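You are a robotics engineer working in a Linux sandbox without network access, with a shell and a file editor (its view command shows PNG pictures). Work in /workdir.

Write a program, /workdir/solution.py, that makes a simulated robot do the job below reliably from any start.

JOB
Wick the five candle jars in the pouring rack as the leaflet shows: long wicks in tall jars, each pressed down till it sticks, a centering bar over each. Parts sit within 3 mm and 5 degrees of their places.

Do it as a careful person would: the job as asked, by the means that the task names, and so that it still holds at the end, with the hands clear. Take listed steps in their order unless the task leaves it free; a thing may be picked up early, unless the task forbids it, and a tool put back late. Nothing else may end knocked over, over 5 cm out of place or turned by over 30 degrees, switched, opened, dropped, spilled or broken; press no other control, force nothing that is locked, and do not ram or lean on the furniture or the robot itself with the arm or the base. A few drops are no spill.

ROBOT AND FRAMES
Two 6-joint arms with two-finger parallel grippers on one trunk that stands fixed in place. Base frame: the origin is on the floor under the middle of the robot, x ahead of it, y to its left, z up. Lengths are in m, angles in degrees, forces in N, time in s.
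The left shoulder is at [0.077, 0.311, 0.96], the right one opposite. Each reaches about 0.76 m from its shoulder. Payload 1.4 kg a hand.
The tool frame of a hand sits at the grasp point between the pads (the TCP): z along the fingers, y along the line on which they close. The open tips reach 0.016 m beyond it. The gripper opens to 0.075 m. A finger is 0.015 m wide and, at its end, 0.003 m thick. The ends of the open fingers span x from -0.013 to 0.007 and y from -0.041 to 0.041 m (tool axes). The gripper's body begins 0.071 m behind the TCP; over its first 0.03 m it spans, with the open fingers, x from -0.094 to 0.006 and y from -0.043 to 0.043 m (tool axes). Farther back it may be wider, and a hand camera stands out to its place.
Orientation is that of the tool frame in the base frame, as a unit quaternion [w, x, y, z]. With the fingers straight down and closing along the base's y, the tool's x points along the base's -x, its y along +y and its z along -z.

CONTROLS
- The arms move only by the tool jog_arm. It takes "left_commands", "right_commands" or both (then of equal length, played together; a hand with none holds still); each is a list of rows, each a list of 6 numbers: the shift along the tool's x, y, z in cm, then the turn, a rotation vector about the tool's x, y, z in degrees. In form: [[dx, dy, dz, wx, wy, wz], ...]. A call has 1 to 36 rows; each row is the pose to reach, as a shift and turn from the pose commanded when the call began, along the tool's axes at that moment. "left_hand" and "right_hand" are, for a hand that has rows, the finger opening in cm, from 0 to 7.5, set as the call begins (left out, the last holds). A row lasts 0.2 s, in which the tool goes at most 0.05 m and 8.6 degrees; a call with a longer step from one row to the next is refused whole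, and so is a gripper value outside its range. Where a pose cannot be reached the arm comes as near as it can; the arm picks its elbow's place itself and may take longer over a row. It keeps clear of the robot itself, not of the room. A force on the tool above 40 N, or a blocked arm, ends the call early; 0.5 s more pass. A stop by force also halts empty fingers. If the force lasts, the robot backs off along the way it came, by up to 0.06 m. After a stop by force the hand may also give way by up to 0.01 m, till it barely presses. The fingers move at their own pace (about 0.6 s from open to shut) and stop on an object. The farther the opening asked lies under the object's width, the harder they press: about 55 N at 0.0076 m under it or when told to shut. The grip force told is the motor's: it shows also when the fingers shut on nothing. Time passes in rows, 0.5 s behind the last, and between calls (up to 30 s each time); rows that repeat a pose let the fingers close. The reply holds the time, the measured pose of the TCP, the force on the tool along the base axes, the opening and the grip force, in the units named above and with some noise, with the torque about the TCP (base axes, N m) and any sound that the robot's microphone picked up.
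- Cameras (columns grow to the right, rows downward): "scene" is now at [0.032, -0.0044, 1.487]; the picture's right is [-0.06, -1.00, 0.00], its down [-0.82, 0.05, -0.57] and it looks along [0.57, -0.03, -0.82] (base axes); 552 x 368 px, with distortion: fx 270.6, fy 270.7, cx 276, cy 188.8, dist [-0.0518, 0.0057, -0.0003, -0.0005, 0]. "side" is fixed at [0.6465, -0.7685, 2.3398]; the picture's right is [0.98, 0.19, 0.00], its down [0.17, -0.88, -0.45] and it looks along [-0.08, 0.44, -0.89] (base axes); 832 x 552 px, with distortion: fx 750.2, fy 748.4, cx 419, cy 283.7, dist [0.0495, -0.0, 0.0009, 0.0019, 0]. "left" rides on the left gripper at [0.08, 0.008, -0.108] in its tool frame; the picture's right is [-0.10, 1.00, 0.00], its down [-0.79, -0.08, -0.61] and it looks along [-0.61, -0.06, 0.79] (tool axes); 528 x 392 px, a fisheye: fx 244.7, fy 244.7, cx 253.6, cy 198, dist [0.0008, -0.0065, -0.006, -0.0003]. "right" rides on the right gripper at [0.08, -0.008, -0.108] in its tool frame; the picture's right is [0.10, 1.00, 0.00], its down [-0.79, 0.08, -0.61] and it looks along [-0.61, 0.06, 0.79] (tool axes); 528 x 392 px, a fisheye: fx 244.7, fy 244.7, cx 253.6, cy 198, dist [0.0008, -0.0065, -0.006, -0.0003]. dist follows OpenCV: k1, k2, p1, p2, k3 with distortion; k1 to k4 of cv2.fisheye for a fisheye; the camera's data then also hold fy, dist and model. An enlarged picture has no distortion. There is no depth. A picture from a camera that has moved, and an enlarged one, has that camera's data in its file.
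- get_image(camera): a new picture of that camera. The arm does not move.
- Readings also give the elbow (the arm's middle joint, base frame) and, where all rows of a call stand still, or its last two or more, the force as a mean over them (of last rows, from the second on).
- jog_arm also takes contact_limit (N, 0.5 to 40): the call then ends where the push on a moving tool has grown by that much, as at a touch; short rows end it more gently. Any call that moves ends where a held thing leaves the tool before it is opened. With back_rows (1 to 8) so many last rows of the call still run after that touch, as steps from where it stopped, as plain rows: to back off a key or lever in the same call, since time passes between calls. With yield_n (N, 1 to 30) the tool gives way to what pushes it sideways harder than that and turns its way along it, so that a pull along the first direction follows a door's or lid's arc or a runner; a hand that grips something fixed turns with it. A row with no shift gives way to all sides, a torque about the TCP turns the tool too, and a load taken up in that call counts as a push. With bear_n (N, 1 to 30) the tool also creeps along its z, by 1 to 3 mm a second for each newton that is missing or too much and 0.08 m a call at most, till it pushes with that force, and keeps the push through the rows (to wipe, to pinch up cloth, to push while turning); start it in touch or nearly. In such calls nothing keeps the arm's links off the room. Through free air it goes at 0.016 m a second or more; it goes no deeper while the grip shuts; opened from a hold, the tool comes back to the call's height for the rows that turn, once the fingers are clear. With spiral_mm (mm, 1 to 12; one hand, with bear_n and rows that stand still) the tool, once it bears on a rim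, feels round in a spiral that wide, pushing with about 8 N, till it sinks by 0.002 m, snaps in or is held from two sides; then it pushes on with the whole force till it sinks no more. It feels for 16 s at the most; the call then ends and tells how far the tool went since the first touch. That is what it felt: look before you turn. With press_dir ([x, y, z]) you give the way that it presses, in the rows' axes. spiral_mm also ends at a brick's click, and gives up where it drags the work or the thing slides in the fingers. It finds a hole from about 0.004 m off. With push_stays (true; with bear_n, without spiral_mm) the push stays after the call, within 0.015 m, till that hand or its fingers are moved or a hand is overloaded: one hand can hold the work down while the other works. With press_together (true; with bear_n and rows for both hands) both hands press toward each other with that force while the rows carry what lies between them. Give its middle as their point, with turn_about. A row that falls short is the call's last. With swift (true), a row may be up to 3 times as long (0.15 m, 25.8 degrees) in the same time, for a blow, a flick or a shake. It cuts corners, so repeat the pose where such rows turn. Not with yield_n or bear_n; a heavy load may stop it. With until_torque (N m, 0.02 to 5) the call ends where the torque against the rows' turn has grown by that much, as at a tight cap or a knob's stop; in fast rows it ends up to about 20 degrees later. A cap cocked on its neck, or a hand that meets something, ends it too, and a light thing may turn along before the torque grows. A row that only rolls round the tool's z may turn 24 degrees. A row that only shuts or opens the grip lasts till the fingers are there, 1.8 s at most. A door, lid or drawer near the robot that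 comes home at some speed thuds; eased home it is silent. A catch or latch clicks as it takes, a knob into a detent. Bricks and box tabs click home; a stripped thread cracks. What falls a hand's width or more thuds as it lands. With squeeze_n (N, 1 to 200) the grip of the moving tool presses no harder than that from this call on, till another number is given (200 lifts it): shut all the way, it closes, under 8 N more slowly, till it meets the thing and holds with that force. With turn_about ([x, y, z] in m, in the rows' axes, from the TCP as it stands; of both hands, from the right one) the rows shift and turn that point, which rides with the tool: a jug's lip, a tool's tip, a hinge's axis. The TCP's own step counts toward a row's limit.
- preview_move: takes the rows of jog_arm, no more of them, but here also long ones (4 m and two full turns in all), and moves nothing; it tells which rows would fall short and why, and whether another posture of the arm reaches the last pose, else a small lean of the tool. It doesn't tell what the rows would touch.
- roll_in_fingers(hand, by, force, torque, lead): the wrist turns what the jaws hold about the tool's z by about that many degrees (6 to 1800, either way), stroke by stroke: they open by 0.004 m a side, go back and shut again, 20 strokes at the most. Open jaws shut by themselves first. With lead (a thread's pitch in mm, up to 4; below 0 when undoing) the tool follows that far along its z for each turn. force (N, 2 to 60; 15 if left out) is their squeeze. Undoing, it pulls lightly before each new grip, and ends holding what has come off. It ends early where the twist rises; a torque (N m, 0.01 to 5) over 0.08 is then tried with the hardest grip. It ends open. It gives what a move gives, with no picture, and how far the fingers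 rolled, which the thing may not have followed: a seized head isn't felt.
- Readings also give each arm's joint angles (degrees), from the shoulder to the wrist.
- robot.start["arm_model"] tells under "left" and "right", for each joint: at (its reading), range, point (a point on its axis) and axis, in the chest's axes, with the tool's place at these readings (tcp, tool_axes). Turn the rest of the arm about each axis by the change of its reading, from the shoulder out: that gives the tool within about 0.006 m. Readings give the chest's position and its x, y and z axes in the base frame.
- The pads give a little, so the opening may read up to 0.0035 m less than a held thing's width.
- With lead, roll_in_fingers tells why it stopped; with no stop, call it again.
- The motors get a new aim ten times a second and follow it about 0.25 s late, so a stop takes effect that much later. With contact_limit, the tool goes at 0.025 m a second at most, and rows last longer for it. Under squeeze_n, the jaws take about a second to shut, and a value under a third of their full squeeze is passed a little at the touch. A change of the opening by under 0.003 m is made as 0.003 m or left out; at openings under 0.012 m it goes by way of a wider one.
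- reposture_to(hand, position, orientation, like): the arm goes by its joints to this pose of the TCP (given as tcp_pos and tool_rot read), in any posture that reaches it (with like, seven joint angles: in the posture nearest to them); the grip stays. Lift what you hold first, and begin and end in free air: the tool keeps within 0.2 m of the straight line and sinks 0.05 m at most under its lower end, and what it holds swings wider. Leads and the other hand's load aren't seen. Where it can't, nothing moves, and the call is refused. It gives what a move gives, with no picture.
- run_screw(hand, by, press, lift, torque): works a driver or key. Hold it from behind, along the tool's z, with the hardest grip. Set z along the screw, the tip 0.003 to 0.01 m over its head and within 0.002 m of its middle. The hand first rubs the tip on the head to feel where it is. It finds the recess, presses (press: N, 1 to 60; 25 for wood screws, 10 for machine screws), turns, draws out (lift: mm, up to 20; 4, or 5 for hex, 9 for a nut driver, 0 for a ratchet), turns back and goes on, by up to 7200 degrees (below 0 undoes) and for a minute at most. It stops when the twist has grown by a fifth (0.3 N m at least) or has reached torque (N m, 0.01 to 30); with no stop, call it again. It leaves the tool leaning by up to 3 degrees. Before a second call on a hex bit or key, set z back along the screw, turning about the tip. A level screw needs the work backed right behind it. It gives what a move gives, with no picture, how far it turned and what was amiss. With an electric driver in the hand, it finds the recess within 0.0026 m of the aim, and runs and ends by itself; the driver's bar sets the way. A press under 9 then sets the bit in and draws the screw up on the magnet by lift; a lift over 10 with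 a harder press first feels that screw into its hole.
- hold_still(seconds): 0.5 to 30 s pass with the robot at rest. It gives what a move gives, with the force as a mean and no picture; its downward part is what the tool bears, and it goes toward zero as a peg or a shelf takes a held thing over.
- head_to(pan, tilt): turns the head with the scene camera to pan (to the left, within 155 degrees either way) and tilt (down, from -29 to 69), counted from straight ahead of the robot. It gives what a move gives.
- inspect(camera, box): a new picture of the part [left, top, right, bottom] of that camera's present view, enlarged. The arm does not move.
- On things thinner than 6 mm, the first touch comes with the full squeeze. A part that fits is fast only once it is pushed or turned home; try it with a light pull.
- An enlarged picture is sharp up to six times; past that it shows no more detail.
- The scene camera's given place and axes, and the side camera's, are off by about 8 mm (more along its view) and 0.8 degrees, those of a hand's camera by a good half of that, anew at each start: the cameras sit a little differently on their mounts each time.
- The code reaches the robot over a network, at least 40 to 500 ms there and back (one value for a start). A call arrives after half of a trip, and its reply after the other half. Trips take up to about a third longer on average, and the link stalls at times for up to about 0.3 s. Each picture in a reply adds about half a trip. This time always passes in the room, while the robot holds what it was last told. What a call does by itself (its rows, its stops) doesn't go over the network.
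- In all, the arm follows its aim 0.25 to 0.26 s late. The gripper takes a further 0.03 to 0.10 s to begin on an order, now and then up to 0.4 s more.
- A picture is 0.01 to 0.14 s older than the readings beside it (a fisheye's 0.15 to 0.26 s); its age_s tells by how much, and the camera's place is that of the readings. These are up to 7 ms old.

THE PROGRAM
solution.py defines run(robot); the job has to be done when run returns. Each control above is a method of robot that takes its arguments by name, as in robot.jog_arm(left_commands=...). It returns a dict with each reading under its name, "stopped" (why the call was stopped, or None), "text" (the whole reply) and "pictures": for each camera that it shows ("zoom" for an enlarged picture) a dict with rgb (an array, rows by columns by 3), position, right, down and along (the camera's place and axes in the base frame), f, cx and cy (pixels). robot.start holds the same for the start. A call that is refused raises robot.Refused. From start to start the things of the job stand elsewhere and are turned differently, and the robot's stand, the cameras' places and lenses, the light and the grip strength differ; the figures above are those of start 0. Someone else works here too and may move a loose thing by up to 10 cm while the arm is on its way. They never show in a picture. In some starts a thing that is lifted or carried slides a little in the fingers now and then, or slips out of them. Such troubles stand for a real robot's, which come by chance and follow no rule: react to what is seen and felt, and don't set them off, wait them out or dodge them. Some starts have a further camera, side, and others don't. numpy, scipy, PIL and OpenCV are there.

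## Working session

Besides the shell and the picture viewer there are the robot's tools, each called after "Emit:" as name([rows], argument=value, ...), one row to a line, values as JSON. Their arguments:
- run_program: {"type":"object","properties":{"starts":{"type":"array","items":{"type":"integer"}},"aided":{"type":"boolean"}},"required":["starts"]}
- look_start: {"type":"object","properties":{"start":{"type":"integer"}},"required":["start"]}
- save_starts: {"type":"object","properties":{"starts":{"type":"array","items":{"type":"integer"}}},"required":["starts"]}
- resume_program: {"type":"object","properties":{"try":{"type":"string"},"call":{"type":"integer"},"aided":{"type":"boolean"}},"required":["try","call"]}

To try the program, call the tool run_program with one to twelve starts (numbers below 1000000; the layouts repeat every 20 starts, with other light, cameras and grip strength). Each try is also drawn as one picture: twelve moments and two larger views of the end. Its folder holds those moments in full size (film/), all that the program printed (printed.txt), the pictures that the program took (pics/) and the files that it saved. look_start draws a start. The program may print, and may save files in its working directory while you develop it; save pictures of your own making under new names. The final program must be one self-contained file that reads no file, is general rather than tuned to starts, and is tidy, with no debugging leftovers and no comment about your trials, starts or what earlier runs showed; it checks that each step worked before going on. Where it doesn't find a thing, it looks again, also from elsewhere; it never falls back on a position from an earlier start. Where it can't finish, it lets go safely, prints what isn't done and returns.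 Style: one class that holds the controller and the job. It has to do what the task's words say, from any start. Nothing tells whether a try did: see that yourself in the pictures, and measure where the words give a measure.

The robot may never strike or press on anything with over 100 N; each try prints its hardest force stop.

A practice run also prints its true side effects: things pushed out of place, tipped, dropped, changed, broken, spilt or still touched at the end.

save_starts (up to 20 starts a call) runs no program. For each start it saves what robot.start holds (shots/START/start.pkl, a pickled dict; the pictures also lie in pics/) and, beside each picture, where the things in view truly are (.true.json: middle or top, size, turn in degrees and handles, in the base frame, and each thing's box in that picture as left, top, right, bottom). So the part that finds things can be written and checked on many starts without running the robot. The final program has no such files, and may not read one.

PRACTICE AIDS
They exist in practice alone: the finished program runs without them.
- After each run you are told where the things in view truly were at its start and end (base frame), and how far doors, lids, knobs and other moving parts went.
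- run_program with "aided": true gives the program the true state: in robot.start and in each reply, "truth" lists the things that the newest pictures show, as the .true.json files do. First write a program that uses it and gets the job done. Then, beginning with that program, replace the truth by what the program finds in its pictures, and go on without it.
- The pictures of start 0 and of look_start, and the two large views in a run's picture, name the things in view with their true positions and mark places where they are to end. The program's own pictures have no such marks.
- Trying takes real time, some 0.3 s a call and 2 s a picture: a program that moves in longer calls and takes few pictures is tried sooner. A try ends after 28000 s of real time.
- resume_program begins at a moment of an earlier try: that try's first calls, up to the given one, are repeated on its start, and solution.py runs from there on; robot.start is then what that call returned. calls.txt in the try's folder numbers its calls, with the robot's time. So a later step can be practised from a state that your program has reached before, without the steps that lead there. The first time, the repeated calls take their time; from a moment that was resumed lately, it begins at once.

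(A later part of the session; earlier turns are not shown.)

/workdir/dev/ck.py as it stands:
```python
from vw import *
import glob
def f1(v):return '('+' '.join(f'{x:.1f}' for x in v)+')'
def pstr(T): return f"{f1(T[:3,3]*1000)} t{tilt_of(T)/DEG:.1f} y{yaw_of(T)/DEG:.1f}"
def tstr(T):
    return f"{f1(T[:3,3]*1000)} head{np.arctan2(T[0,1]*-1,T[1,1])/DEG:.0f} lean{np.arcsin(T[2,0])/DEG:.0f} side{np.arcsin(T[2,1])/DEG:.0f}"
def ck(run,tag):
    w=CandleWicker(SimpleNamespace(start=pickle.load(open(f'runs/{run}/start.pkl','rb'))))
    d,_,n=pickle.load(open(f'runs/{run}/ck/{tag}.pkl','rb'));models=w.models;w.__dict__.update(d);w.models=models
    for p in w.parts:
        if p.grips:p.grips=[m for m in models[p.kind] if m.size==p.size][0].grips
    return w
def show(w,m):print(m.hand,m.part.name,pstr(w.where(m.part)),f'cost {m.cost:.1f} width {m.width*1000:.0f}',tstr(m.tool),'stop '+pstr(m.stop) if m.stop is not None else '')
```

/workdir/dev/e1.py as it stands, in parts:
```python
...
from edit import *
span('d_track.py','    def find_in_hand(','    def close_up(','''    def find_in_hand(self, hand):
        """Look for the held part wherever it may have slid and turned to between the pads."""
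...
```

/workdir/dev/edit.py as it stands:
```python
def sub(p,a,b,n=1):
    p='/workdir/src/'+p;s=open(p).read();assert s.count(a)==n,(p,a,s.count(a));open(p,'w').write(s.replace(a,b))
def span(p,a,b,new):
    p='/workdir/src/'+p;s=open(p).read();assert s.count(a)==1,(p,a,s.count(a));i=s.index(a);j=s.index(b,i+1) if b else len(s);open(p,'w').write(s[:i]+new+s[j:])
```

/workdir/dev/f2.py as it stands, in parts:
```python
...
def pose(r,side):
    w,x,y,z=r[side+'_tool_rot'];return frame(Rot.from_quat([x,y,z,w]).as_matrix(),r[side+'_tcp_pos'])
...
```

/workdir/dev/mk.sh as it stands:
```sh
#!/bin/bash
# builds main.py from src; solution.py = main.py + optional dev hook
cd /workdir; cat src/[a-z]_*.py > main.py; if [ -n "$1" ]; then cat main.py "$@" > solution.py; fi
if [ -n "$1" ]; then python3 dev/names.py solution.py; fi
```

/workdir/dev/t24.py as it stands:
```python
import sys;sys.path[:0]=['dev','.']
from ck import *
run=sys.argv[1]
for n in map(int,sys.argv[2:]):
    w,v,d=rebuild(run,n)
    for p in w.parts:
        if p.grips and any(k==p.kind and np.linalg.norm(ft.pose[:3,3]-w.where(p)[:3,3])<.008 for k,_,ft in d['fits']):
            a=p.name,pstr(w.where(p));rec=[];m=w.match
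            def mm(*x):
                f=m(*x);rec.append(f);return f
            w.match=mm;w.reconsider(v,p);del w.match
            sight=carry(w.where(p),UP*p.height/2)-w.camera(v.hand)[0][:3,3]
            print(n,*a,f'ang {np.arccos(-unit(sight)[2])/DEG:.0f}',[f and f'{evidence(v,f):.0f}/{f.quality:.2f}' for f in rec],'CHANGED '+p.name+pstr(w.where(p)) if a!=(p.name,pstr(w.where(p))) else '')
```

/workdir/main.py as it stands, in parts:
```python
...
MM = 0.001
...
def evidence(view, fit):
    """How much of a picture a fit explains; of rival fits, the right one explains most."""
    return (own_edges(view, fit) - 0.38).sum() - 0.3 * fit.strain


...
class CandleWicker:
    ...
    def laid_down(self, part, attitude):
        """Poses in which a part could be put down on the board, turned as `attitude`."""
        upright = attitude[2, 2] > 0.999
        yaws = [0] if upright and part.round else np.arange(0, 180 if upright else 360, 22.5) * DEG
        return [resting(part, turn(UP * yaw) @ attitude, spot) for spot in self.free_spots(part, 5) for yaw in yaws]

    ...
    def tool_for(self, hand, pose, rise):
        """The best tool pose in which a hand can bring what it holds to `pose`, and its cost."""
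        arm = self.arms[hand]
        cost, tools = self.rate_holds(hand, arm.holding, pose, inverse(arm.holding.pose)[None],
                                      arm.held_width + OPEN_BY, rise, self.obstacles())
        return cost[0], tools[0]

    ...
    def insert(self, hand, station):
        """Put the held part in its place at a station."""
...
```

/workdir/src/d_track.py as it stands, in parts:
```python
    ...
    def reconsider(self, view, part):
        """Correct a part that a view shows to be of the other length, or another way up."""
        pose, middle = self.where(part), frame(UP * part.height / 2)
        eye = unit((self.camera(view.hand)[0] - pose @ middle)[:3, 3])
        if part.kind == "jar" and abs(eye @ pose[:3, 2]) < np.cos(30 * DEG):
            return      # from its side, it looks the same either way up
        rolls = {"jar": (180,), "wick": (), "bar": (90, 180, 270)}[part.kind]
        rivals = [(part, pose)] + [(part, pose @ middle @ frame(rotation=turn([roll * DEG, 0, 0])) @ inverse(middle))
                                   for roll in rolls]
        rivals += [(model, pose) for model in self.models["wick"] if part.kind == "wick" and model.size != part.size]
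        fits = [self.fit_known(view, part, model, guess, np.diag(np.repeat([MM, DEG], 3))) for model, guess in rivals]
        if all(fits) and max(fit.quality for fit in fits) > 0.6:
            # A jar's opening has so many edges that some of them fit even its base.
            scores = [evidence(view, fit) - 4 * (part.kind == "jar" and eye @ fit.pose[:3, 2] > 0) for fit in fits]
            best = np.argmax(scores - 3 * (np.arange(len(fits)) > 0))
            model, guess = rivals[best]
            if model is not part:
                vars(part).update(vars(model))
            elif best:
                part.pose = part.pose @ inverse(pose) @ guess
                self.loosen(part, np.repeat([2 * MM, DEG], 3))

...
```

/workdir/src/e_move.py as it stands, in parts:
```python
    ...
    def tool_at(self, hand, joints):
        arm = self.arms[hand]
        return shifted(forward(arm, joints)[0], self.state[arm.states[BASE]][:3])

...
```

```bash
cd /workdir && cat src/g_plan.py src/e_move.py
```

```text
    # ------------------------------------------------------------ planning

    def rate_holds(self, hand, part, pose, tools, opening, rise, obstacles):
        """For each grip: the cost of holding the part with it at `pose`, and the tool's pose."""
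        options = (pose @ symmetries(part))[None] @ tools[:, None]
        flat = options.reshape(-1, 4, 4)
        cost = np.full(len(flat), np.inf)
        index = np.nonzero(flat[:, 2, 2] < -np.cos(75 * DEG))[0]
        room = np.minimum(self.joints_for(hand, flat[index])[1],
                          self.joints_for(hand, shifted(flat[index], UP * rise))[1])
        held = part.parent in HANDS     # then its grip may have turned out a little unlike the plan
        grace, fine = 2 * MM * held, room > 2.5 * DEG * (not held)
        index, room = index[fine], room[fine]
        corners = hand_corners(opening)
        above, around = self.room_gaps(carry(flat[index], corners), pose[0, 3])
        tips = corners[:, 2] > 0
        gap = np.minimum(above[:, ~tips].min(1), around.min(1))
        fine = (above[:, tips].min(1) > 1.2 * MM - grace) & (gap > 3 * MM - grace)
        index, room = index[fine], room[fine]
        gap = np.minimum(gap[fine], hand_gaps(flat[index], opening, obstacles, 0.016))
        arm, lean = self.arms[hand], np.arccos(-flat[index, 2, 2].clip(-1, 1))
        unseen = hidden_by_stand((flat[index] @ arm.mount)[:, :3, 3], pose[:3, 3] - [0.015, 0, 0])
        across = np.abs(np.arctan2(*(pose[:3, 3] - arm.points[0])[1::-1]))
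        cost[index] = np.where(gap > 2.5 * MM - grace, 0, np.inf) + (
            2 * np.maximum(1 - room / (12 * DEG), 0) ** 2 + 5 * np.maximum(1 - gap / 0.016, 0) ** 3
            + (lean / (50 * DEG)) ** 2 + 2 * unseen + max(across / DEG - 60, 0) / 8)
        for side, tool in self.mishaps:
            change = np.abs(flat - tool)[:, :3]
            cost += 1.5 * (side == hand) * (change[..., :3].max((1, 2)) < 0.4) * (change[..., 3].max(1) < 0.03)
        cost = cost.reshape(options.shape[:2])
        best = cost.argmin(1)
        return cost.min(1), options[np.arange(len(best)), best]

    def holds(self, part, pose, rise, without=None):
        """For each hand and kind of grip, the costs and tool poses of `rate_holds`."""
        obstacles = self.obstacles(but=[part, without])
        return {(hand, number): self.rate_holds(hand, part, pose, way.tools, way.width + OPEN_BY,
                                                rise, obstacles)
                for hand in HANDS for number, way in enumerate(part.grips)}

    @staticmethod
    def best_move(part, first, second):
        """The cheapest way to take a part with one of the first holds to one of the second."""
        (hand, number), total = min(((key, first[key][0] + second[key][0] + part.grips[key[1]].cost)
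                                     for key in first), key=lambda option: option[1].min())
        best = total.argmin()
        return SimpleNamespace(part=part, cost=total[best], hand=hand, width=part.grips[number].width,
                               tool=first[hand, number][1][best], stop=None)

    def free_spots(self, part, count):
        """Places on the board with room to put a part down, the handiest first."""
        grid = np.array(list(itertools.product(np.linspace(-1, 1, 12), np.linspace(-1, 1, 30), [0])))
        spots = carry(self.where(self.board), grid * (np.r_[BOARD_HALF, 0] - 0.04))
        others = self.obstacles(but=[part, self.board])
        room = cKDTree(others[:, :2]).query(spots[:, :2])[0] - np.abs(part.skin[:, :2]).max()
        reach = np.max([np.linalg.norm((spots - arm.points[0])[:, :2], axis=1)
                        for arm in self.arms.values()], axis=0)
        score = np.minimum(room, 0.045) - 0.25 * np.maximum(reach - 0.45, 0)
        chosen = []
        for spot in spots[np.argsort(-score)][room[np.argsort(-score)] > 0.012]:
            if len(chosen) < count and all(np.linalg.norm(spot - other) > 0.045 for other in chosen):
                chosen.append(spot)
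        return chosen

    def laid_down(self, part, attitude):
        """Poses in which a part could be put down on the board, turned as `attitude`."""
        upright = attitude[2, 2] > 0.999
        yaws = [0] if upright and part.round else np.arange(0, 180 if upright else 360, 22.5) * DEG
        return [resting(part, turn(UP * yaw) @ attitude, spot) for spot in self.free_spots(part, 5) for yaw in yaws]

    def plan_stop(self, part, there=None):
        """The cheapest move of a part to a free place on the board, on its way to one of the holds `there`.

        It is put down upright if it can be. Else it is put down less far turned, at a place
        from which it can be turned on; a bar may be let go a little early, to tip the rest of the way.
        """
        here, best = self.holds(part, self.where(part), PICK_RISE), None
        for roll in ROLLS[part.kind]:
            further = roll - tilt_of(self.where(part)) / DEG
            if further > 45 or (best is not None and np.isfinite(best.cost)):
                break
            onward = {}
            for short in (0, 15) if part.kind == "bar" and further < -45 else (0,):
                for stop in self.laid_down(part, turn([(roll + short) * DEG, 0, 0])):
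                    halfway = self.holds(part, stop, PICK_RISE)
                    after = self.holds(part, settled(part, stop), PICK_RISE) if short else halfway
                    rest = STOP_COST + short / 15 + (self.best_move(part, after, there).cost if there else 0)
                    move = self.best_move(part, here, halfway)
                    move.cost, move.stop = move.cost + rest, stop
                    best = move if best is None or move.cost < best.cost else best
                    for key, (cost, _) in halfway.items():
                        onward[key] = (np.minimum(onward.get(key, [np.inf])[0], cost + rest), None)
            there = onward
        return best

    def plan_move(self, kind, station):
        """The next move that brings a part to a station: straight there, or to the board first.

        If there is none, the move takes another part out of the way.
        """
        goal, rise = self.place_of(kind, station), self.way_in(kind, station) + 0.02
        parts, strays = self.spares(kind, station), self.strays(station)
        for stray in strays:
            if len(strays) == 1 and any(stray is part for part in parts):
                parts = strays
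            elif np.isfinite((move := self.plan_stop(stray)).cost):
                return move
        ends = [self.holds(part, goal, rise) for part in parts]
        moves = [self.best_move(part, self.holds(part, self.where(part), PICK_RISE), there)
                 for part, there in zip(parts, ends)]
        reachable = any(np.isfinite(cost).any() for cost, _ in ends[0].values())
        for part, there in zip(parts, ends):
            if reachable and min(move.cost for move in moves) > STOP_COST + 1 + 2 * (len(moves) > len(parts)):
                moves.append(self.plan_stop(part, there))
        best = min(moves, key=lambda move: move.cost)
        if np.isfinite(best.cost):
            return best
        for part in parts:
            for other in self.blockers(part, *((self.where(part), PICK_RISE) if reachable else (goal, rise))):
                if np.isfinite((move := self.plan_stop(other)).cost):
                    return move
        self.lose(parts[0])     # it may have been misjudged: find it anew
        raise RuntimeError(f"no hand can bring a {parts[0].name} to its place")

    def blockers(self, part, pose, rise):
        """The loose parts that cost most of the ways to hold a part at a pose, the worst first."""
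        def ways(without):
            return sum(np.isfinite(cost).sum() for cost, _ in self.holds(part, pose, rise, without).values())

        now = ways(None)
        gains = [(ways(other) - now, other) for other in self.loose_parts()
                 if other is not part and np.linalg.norm((self.where(other) - pose)[:3, 3]) < 0.15]
        return [other for gain, other in sorted(gains, key=lambda option: -option[0]) if gain > 0.2 * now]

    def spares(self, kind, station):
        """The loose parts that would do for a station."""
        return [part for part in self.loose_parts() if part.name == name_of(kind, LEAFLET_ORDER[station])]

    def strays(self, station):
        """The loose parts that lie in or on a station, the highest first."""
        middle = carry(self.where(self.rack), ring_seat(station))
        return sorted((part for part in self.loose_parts()
                       if np.linalg.norm((self.outline_of(part) - middle)[:, :2], axis=1).min() < RING_MOUTH),
                      key=lambda part: -self.outline_of(part)[:, 2].max())

    @staticmethod
    def seat(kind, station):
        """Where a part of this kind belongs, in the frame of the rack."""
        height = {"jar": 0, "wick": RECESS_FLOOR, "bar": JAR_HEIGHT[LEAFLET_ORDER[station]] - BAR_UNDERSIDE}
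        return level_frame(ring_seat(station) + UP * (RACK_PLATE + height[kind]), np.pi / 2)

    @staticmethod
    def way_in(kind, station):
        """How far a part goes down from where it first meets its seat."""
        size = LEAFLET_ORDER[station]
        return {"jar": RING_TOP - RACK_PLATE, "wick": JAR_HEIGHT[size] - RECESS_FLOOR,
                "bar": WICK_HEIGHT[size] + RECESS_FLOOR - JAR_HEIGHT[size]}[kind]

    def place_of(self, kind, station, rise=0.0):
        """The world pose of a part that is `rise` above its seat, going by what carries it."""
        pose, placed = shifted(self.where(self.rack) @ self.seat(kind, station), UP * rise), self.stations[station]
        if kind == "wick":
            pose[:2, 3] = self.where(placed["jar"])[:2, 3]
        if kind == "bar":
            wick = self.where(placed["wick"])
            along = min(pose[2, 3] + BAR_UNDERSIDE - wick[2, 3], placed["wick"].height)
            pose[:2, 3] = carry(wick, UP * along)[:2]
        return pose

    def seat_error(self, part, station):
        """How far a part is shifted, and turned, from its place at a station."""
        seat = self.where(self.rack) @ self.seat(part.kind, station)
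        return extent(twist_between(seat @ nearest_spin(part, inverse(seat) @ self.where(part)), self.where(part)))

    def has_entered(self, part, station):
        """Whether a part is so near its place at a station that it needn't be lifted again."""
        return all(self.seat_error(part, station) < (6 * MM, 25 * DEG if part.kind == "bar" else 6 * DEG))

    # ------------------------------------------------------------ moving

    def jog(self, hand, commands, **options):
        """Send an arm through commanded poses. Returns why it stopped early, or None."""
        arm = self.arms[hand]
        for first in range(0, len(commands), 24):
            batch, into = commands[first:first + 24], inverse(arm.command)
            rows = [(twist_between(np.eye(4), into @ pose) / np.repeat([0.01, DEG], 3)).tolist()
                    for pose in batch]
            self.reply = self.robot.jog_arm(**{f"{hand}_commands": rows}, **options)
            for side in HANDS:
                self.note_motion(side, self.reading(side))
                self.arms[side].opening = self.reply[f"{side}_width"]
            arm.command, self.unrest = batch[-1], 0.35
            heard = self.reply["text"].partition("heard:")[2]
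            self.sounds += [sound for sound in (SNAP, POP) if sound in heard]
            if self.reply["stopped"]:
                for each in self.arms.values():
                    each.command = each.reading
                return self.reply["stopped"]
        return None

    def set_opening(self, hand, opening, **options):
        opening = min(opening, 0.075)
        if opening == 0 or abs(opening - self.arms[hand].opening) > 1.5 * MM:
            self.jog(hand, [self.arms[hand].command], **{f"{hand}_hand": 100 * opening}, **options)

    def reading_for(self, hand, tool):
        """What the arm has to read for its tool to be truly at this pose."""
        reading = tool
        for _ in range(3):
            reading = reading @ inverse(self.true_tool(hand, reading)[0]) @ tool
        return reading

    def command_for(self, hand, tool, push=0.0):
        """The command that brings the soft arm to a tool pose, pressing down with `push` N."""
        arm, reading = self.arms[hand], self.reading_for(hand, tool)
        joints = backward(arm, reading[None])[0][0]
        nominal, points, axes = forward(arm, joints)
        force = UP * ((arm.holding.weight if arm.holding else 0) - push)
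        torques = (np.cross(nominal[:3, 3] - points, force) * axes).sum(1)
        return forward(arm, joints + torques / STIFFNESS)[0] @ inverse(nominal) @ reading

    def follow(self, hand, commands):
        """Send an arm through commands that should neither stop it nor cost it its load."""
        stopped = self.jog(hand, commands)
        self.check_grip(hand)
        if stopped:
            raise RuntimeError(f"the {hand} arm was stopped: {stopped}")

    def steer(self, hand, tool, push=0.0, pace=0.012, rest=0):
        """Move straight to a nearby tool pose. Returns the twist by which it was missed."""
        arm = self.arms[hand]
        command = nudged(self.command_for(hand, tool, push), arm.trim)
        self.follow(hand, between(arm.command, command, pace, 4 * DEG) + [command] * rest)
        return twist_between(self.where(hand), tool)

    def trim_by(self, hand, miss, gains):
        """Add a share of a miss to the correction for the joints' friction."""
        trim = self.arms[hand].trim + miss * gains
        self.arms[hand].trim = np.r_[capped(trim[:3], 0.012), capped(trim[3:], 2 * DEG)]

    def align(self, hand, tool, within, height):
        """Steer to a tool pose until the hand is within the given distances of it."""
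        for grace in 1.15 ** np.arange(10):
            miss = self.steer(hand, tool)
            aside, off, askew = np.linalg.norm(miss[:2]), abs(miss[2]), np.linalg.norm(miss[3:])
            if max(aside / within, off / height, askew / (0.8 * DEG)) < grace and max(aside, off) < 4 * MM:
                return
            self.trim_by(hand, miss, np.repeat([0.8 if aside > 1.5 * MM else 0.5,
                                                0.7 * (off > 0.7 * height),
                                                0.6 * (askew > 0.5 * DEG)], [2, 1, 3]) / grace ** 0.5)
        raise RuntimeError(f"the {hand} hand doesn't get to its place")

    def check_grip(self, hand):
        arm = self.arms[hand]
        part = arm.holding
        if part is not None and arm.opening < max(arm.held_width - 4 * MM, 0.6 * MM):
            self.attach(part, None)
            arm.holding, self.fallen = None, part
            raise RuntimeError(f"the {part.name} slipped out of the {hand} hand")

    def joints_for(self, hand, tools):
        """Joint angles for a stack of true tool poses, and how much room the limits leave."""
        arm = self.arms[hand]
        own = self.state[arm.states]
        joints, bend = backward(arm, shifted(tools, -own[BASE][:3]))
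        read = joints - own[OFFSET]
        room = np.minimum(read - arm.limits[:, 0], arm.limits[:, 1] - read).min(1)
        return joints, np.minimum(room, (bend - LEAST_BEND) / 2)

    def arm_balls(self, hand, tool):
        """Balls (x, y, z, radius) that cover an arm with its tool at this pose."""
        points = forward(self.arms[hand], self.joints_for(hand, tool[None])[0][0])[1]
        links = np.vstack([np.linspace(points[k], points[k + 1], 4) for k in (1, 2, 3)])
        return np.vstack([np.c_[links, np.full(len(links), 0.055)],
                          np.c_[carry(tool, HAND_BALLS[:, :3]), HAND_BALLS[:, 3]]])

    def gap_to_other_arm(self, hand, tools, others=None):
        """How far the arm stays from the other one, as it stands or at the given tool poses."""
        other = OTHER[hand]
        theirs = np.vstack([self.arm_balls(other, tool) for tool in others or [self.where(other)]])
        own = np.array([self.arm_balls(hand, tool) for tool in tools])
        return (np.linalg.norm(own[:, :, None, :3] - theirs[:, :3], axis=3)
                - own[:, :, None, 3] - theirs[:, 3]).min(axis=(1, 2))

    def obstacles(self, but=()):
        """Surface points of all known things, save the given and the held ones."""
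        return np.vstack([np.zeros((0, 3))] + [
            self.outline_of(part) for part in self.parts
            if part.parent not in HANDS and not any(part is other for other in but)])

    def room_gaps(self, points, farthest):
        """How far points stay above the bench, and from what stands behind it and the robot's body.

        Nothing is taken to stand close behind `farthest`, the x of a place that is known to be free.
        """
        floor, back = BOARD, 0.57 if self.rack is None else self.where(self.rack)[0, 3] + 0.07
        if self.board is not None:
            pose = self.where(self.board)
            over = (np.abs(carry(inverse(pose), points)[..., :2]) < np.array(BOARD_HALF) + 2 * MM).all(-1)
            floor, back = np.where(over, BOARD, TABLE), pose[0, 3] + BOARD_HALF[0] + 0.02
        (x, y, z), shoulder = np.moveaxis(points, -1, 0), self.arms["left"].points[0]
        return z - floor, np.min([max(back, farthest + 0.043) + 0.2 * (z - BOARD) - x,
                                  np.maximum(x - STAND_FRONT, z - STAND_TOP),
                                  np.hypot(x - shoulder[0], np.abs(y) - shoulder[1]) - SHOULDER_RADIUS], axis=0)

    def path_gaps(self, hand, path, obstacles):
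        """How far the hand, and what it holds, stay from everything at each pose of a path."""
        arm = self.arms[hand]
        points, gaps = hand_corners(arm.opening), hand_gaps(path, arm.opening, obstacles, 0.03)
        if arm.holding is not None:
            load = carry(arm.holding.pose, arm.holding.skin)
            points = np.vstack([points, load])
            gaps = np.minimum(gaps, cKDTree(obstacles).query(carry(path, load))[0].min(1) - 3 * MM)
        above, around = self.room_gaps(carry(path, points), path[[0, -1], 0, 3].max() + 0.007)
        return np.minimum(gaps, np.minimum(above, around).min(1))

    def tool_at(self, hand, joints):
        arm = self.arms[hand]
        return shifted(forward(arm, joints)[0], self.state[arm.states[BASE]][:3])

    def within_reach(self, hand, tools):
        """The poses, changed where need be so that no joint comes to its end."""
        arm = self.arms[hand]
        low, high = (arm.limits + [2 * DEG, -2 * DEG]).T + self.state[arm.states[OFFSET]]
        return np.array([tool if room > 2 * DEG else self.tool_at(hand, np.clip(joints, low, high))
                         for tool, joints, room in zip(tools, *self.joints_for(hand, tools))])

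    def plan_path(self, hand, goal, start=None):
        """The lowest free way to a tool pose, as legs up, across and down; none if there is no way."""
        start, obstacles = self.where(hand) if start is None else start, self.obstacles()
        ends = np.array([start, goal])
        joints = self.joints_for(hand, ends)[0]
        count = int(max(np.abs(joints[1] - joints[0]).max() / (2 * DEG),
                        np.linalg.norm(goal[:3, 3] - start[:3, 3]) / 0.008)) + 2
        sweep = np.array([start] + [self.tool_at(hand, angles) for angles in np.linspace(*joints, count)[1:-1]] + [goal])
        end_gaps = np.minimum(self.path_gaps(hand, ends, obstacles) - 1.5 * MM, 0.016)
        best = (-0.008, [])
        for height in np.arange(0, 0.22, 0.015) + min(start[2, 3], goal[2, 3]):
            across = sweep.copy()
            across[:, 2, 3] = np.maximum(np.linspace(start[2, 3], goal[2, 3], count), height)
            moved = np.abs(across - sweep)[:, 2, 3] > MM
            if moved.any():
                across[moved] = self.within_reach(hand, across[moved])
            legs = [between(start, across[0], 0.008, 2 * DEG), list(across),
                    between(across[-1], goal, 0.008, 2 * DEG)]
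            path = np.array(sum(legs, []))
            away = np.linalg.norm((path[:, None, :3, 3] - ends[:, :3, 3])[..., :2], axis=2)
            away += 0.2 * np.linalg.norm(path[:, None, :3, :3] - ends[:, :3, :3], axis=(2, 3))
            wanted = np.minimum((end_gaps + 0.4 * away).min(1), 0.016)
            spare = (self.path_gaps(hand, path, obstacles) - wanted).min()
            best = max(best, (spare, legs), key=lambda option: option[0])
            if spare >= 0:
                break
        return best[1]

    def way_home(self, hand, start=None):
        """The legs by which a hand gets back to its own side, well above everything."""
        side = 1 if hand == "left" else -1
        return self.plan_path(hand, tool_frame([0.29, side * 0.44, BOARD + 0.22], side * 20 * DEG, 0), start)

    def park(self, hand):
        """Take a hand home; the other one first, if it is in the way."""
        if self.gap_to_other_arm(hand, waypoints(self.way_home(hand), self.where(hand))).min() < 0.01:
            self.run_legs(OTHER[hand], self.way_home(OTHER[hand]))
        self.run_legs(hand, self.way_home(hand))

    def travel(self, hand, goal):
        """Go to a tool pose by a free way. The other arm is parked if that crosses its own way home."""
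        other, legs = OTHER[hand], self.plan_path(hand, goal)
        theirs = waypoints(self.way_home(other), self.where(other))
        if legs and self.gap_to_other_arm(hand, waypoints(legs, shifted(goal, -UP * PICK_RISE)), theirs).min() < 0.02:
            self.park(other)
            legs = self.plan_path(hand, goal)
        self.run_legs(hand, legs)

    def travel_to_best(self, hand, tools, scores):
        """Go to the best of some tool poses that has a free way to it. Returns its index, or None."""
        for index in np.argsort(-scores)[:8]:
            if self.plan_path(hand, tools[index]):
                self.travel(hand, tools[index])
                return index
        return None

    def run_legs(self, hand, legs):
        arm = self.arms[hand]
        if not legs:
            raise RuntimeError(f"there is no free way for the {hand} hand")
        for leg in legs:
            if any(extent(twist_between(self.where(hand), leg[-1])) > (5 * MM, 1.5 * DEG)):
                self.recall_command(hand)
                commands = [arm.command]
                for tool in leg[2:-1:3] + leg[-1:]:
                    commands += between(commands[-1], self.command_for(hand, tool),
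                                        0.03 if arm.holding else 0.042, 7.5 * DEG)
                arm.trim = np.zeros(6)
                self.follow(hand, commands[1:] + commands[-1:])
        self.recall_command(hand)

    def recall_command(self, hand):
        """The robot never tells its command; in free air, that is off the readings by friction alone."""
        arm = self.arms[hand]
        drift = twist_between(arm.command, self.command_for(hand, self.where(hand)))
        friction = np.r_[capped(drift[:3], 7 * MM), capped(drift[3:], 0.9 * DEG)]
        arm.command = nudged(arm.command, drift - 0.8 * friction)

    def back_off(self, hand):
        """Raise open fingers from whatever lies between them."""
        tool = self.where(hand)
        if tool[2, 3] < BOARD + 0.15:
            self.steer(hand, self.within_reach(hand, shifted(tool[None], PICK_RISE * way_out(tool)))[0])

    def vantages(self, hand, target, distances, leans, height=0.0):
        """Free tool poses from which the camera sees a point clear of the fingers."""
        arm = self.arms[hand]
        sight = np.array([-np.sin(14 * DEG), 0, np.cos(14 * DEG)])
        tools = np.array([tool_frame(target, heading, lean * DEG) @ frame(-arm.mount[:3, 3] - distance * sight)
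                          for heading in np.arange(24) * 15 * DEG for lean in leans for distance in distances])
        tools = tools[(self.joints_for(hand, tools)[1] > 6 * DEG) & (tools[:, 2, 3] > BOARD + height)]
        above, around = self.room_gaps(carry(tools, hand_corners(0.075)), target[0])
        free = np.minimum(np.minimum(above, around).min(1), hand_gaps(tools, 0.075, self.obstacles(), 0.03))
        return tools[free > 0.018]
```

```bash
cd /workdir && export OMP_NUM_THREADS=1; python3 - <<'E'
import sys;sys.path.insert(0,'dev')
from edit import *
sub('d_track.py','''            # A jar's opening has so many edges that some of them fit even its base.
            scores = [evidence(view, fit) - 4 * (part.kind == "jar" and eye @ fit.pose[:3, 2] > 0) for fit in fits]
            best''','''            # A jar's opening and a bar's feet have so many edges that some of them fit even the far side.
            scores = [evidence(view, fit) - 4 * (part.kind == "jar" and eye @ fit.pose[:3, 2] > 0)
                      + 150 * fit.quality * (part.kind == "bar") for fit in fits]
            best''')
sub('g_plan.py','''(above[:, tips].min(1) > 1.2 * MM - grace)''','''(above[:, tips].min(1) > 1.2 * MM - 2 * grace)''')
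E
bash dev/mk.sh dev/log.py
awk 'length>120{print FILENAME":"FNR": "length}' src/*.py
grep -n "CHANGED" runs/018_start269/out.txt | head -3; grep -B1 -n "reconsider bar" runs/018_start269/out.txt | grep view | awk '{print $3}' | tr '\n' ' '; echo; grep -B1 -n "reconsider bar" runs/018_start227/out.txt | grep view | awk '{print $3}' | tr '\n' ' '
```

```text
src/e_move.py:158: 121
src/i_job.py:25: 121
2254:  CHANGED bar (527.5 -248.1 750.2) t0.1 y21.5 -> bar (527.5 -248.1 763.2) t179.9 y21.5
2267:  CHANGED bar (526.9 -248.4 767.0) t179.6 y21.5 -> bar (526.9 -248.4 754.0) t0.4 y21.5
2280:  CHANGED bar (527.8 -247.0 750.7) t0.2 y21.6 -> bar (527.7 -247.0 763.7) t179.8 y21.6
48 185 196 207 213 226 237 238 239 240 241 242 243 244 245 246 247 248 249 250 251 252 253 254 255 256 257 
51 53 184 195 196 209 220 221 233 239 245 
```

```bash
cd /workdir && export OMP_NUM_THREADS=1; python3 dev/t24.py 018_start269 237 238 239 240 241 245 251 255 2>&1 | cut -c1-170; python3 dev/t24.py 018_start227 51 53 184 195 196 209 220 221 233 239 245| cut -c1-170; sed -n 158p src/e_move.py; sed -n 25p src/i_job.py
```

```text
184 bar (352.4 -334.6 750.2) t0.1 y4.6 ang 43 ['58/0.91', '27/0.64', '49/0.63', '24/0.66'] 
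196 bar (544.3 -369.0 750.0) t0.1 y12.0 ang 47 ['57/0.91', '19/0.57', '41/0.62', '18/0.48'] 
209 bar (536.0 -424.9 750.2) t0.0 y41.1 ang 55 ['59/0.91', '16/0.54', '61/0.68', '23/0.53'] 
221 bar (464.6 -364.7 750.1) t0.1 y154.5 ang 48 ['61/0.94', '21/0.59', '57/0.67', '50/0.69'] 
233 bar (290.8 61.7 753.2) t180.0 y96.9 ang 6 ['86/0.80', '39/0.65', '37/0.82', '9/0.44'] 
239 bar (382.4 -11.8 757.9) t90.0 y44.9 ang 2 ['84/0.93', '9/0.45', '61/0.79', '14/0.56'] 
245 bar (383.3 -11.5 750.0) t0.0 y45.4 ang 60 ['74/0.91', '30/0.53', '44/0.61', '25/0.63'] 
        sweep = np.array([start] + [self.tool_at(hand, angles) for angles in np.linspace(*joints, count)[1:-1]] + [goal])
                cost, pose = min(((self.tool_for(hand, pose, 0.02)[0], pose) for pose in self.laid_down(part, attitude)),
```

```bash
cd /workdir && export OMP_NUM_THREADS=1; sed -i 's/<.008/<.025/' dev/t24.py; python3 dev/t24.py 018_start269 237 238 239 240 241 245 251 255 2>&1 | cut -c1-170;python3 dev/t24.py 018_start227 195 220 51 53| cut -c1-170
```

```text
237 bar (527.5 -248.1 750.2) t0.1 y21.5 ang 52 ['57/0.90', '18/0.57', '61/0.68', '15/0.49'] 
238 bar (526.9 -248.4 767.0) t179.6 y21.5 ang 10 ['46/0.61', '3/0.41', '56/0.82', '16/0.49'] CHANGED bar(526.9 -248.4 754.0) t0.4 y21.5
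239 bar (527.8 -247.0 750.7) t0.2 y21.6 ang 53 ['54/0.87', '32/0.61', '63/0.68', '17/0.49'] 
240 bar (527.4 -248.6 767.3) t179.6 y21.5 ang 10 ['47/0.61', '12/0.47', '54/0.81', '19/0.52'] CHANGED bar(527.5 -248.5 754.3) t0.4 y21.5
241 bar (527.9 -246.8 751.1) t0.2 y21.6 ang 53 ['54/0.87', '19/0.59', '46/0.65', '18/0.48'] 
245 bar (527.6 -246.9 750.7) t0.4 y21.8 ang 52 ['56/0.89', '43/0.66', '60/0.67', '25/0.53'] 
251 bar (527.7 -247.3 750.9) t0.1 y21.7 ang 53 ['54/0.87', '35/0.63', '62/0.68', '27/0.54'] 
255 bar (527.6 -247.4 751.2) t0.1 y21.7 ang 52 ['54/0.87', '36/0.64', '65/0.69', '18/0.47'] 
195 bar (464.0 -363.6 749.9) t0.1 y154.8 ang 47 ['61/0.93', '11/0.50', '53/0.69', '36/0.65'] 
220 bar (464.3 -363.7 767.2) t179.7 y154.6 ang 58 ['48/0.61', '11/0.47', '74/0.93', '28/0.53'] CHANGED bar(464.3 -363.8 754.2) t0.3 y154.6
```

```bash
cd /workdir && export OMP_NUM_THREADS=1; python3 - <<'E'
import sys;sys.path.insert(0,'dev')
from edit import *
sub('e_move.py','''        sweep = np.array([start] + [self.tool_at(hand, angles) for angles in np.linspace(*joints, count)[1:-1]] + [goal])
''','''        sweep = np.array([start, *(self.tool_at(hand, angles) for angles in np.linspace(*joints, count)[1:-1]), goal])
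''')
sub('i_job.py','''                cost, pose = min(((self.tool_for(hand, pose, 0.02)[0], pose) for pose in self.laid_down(part, attitude)),
                                 key=lambda option: option[0])
''','''                options = [(self.tool_for(hand, pose, 0.02)[0], pose) for pose in self.laid_down(part, attitude)]
                cost, pose = min(options, key=lambda option: option[0])
''')
E
bash dev/mk.sh dev/log.py; awk 'length>120{print FILENAME":"FNR": "length}' src/*.py
```

```text
(no output)
```

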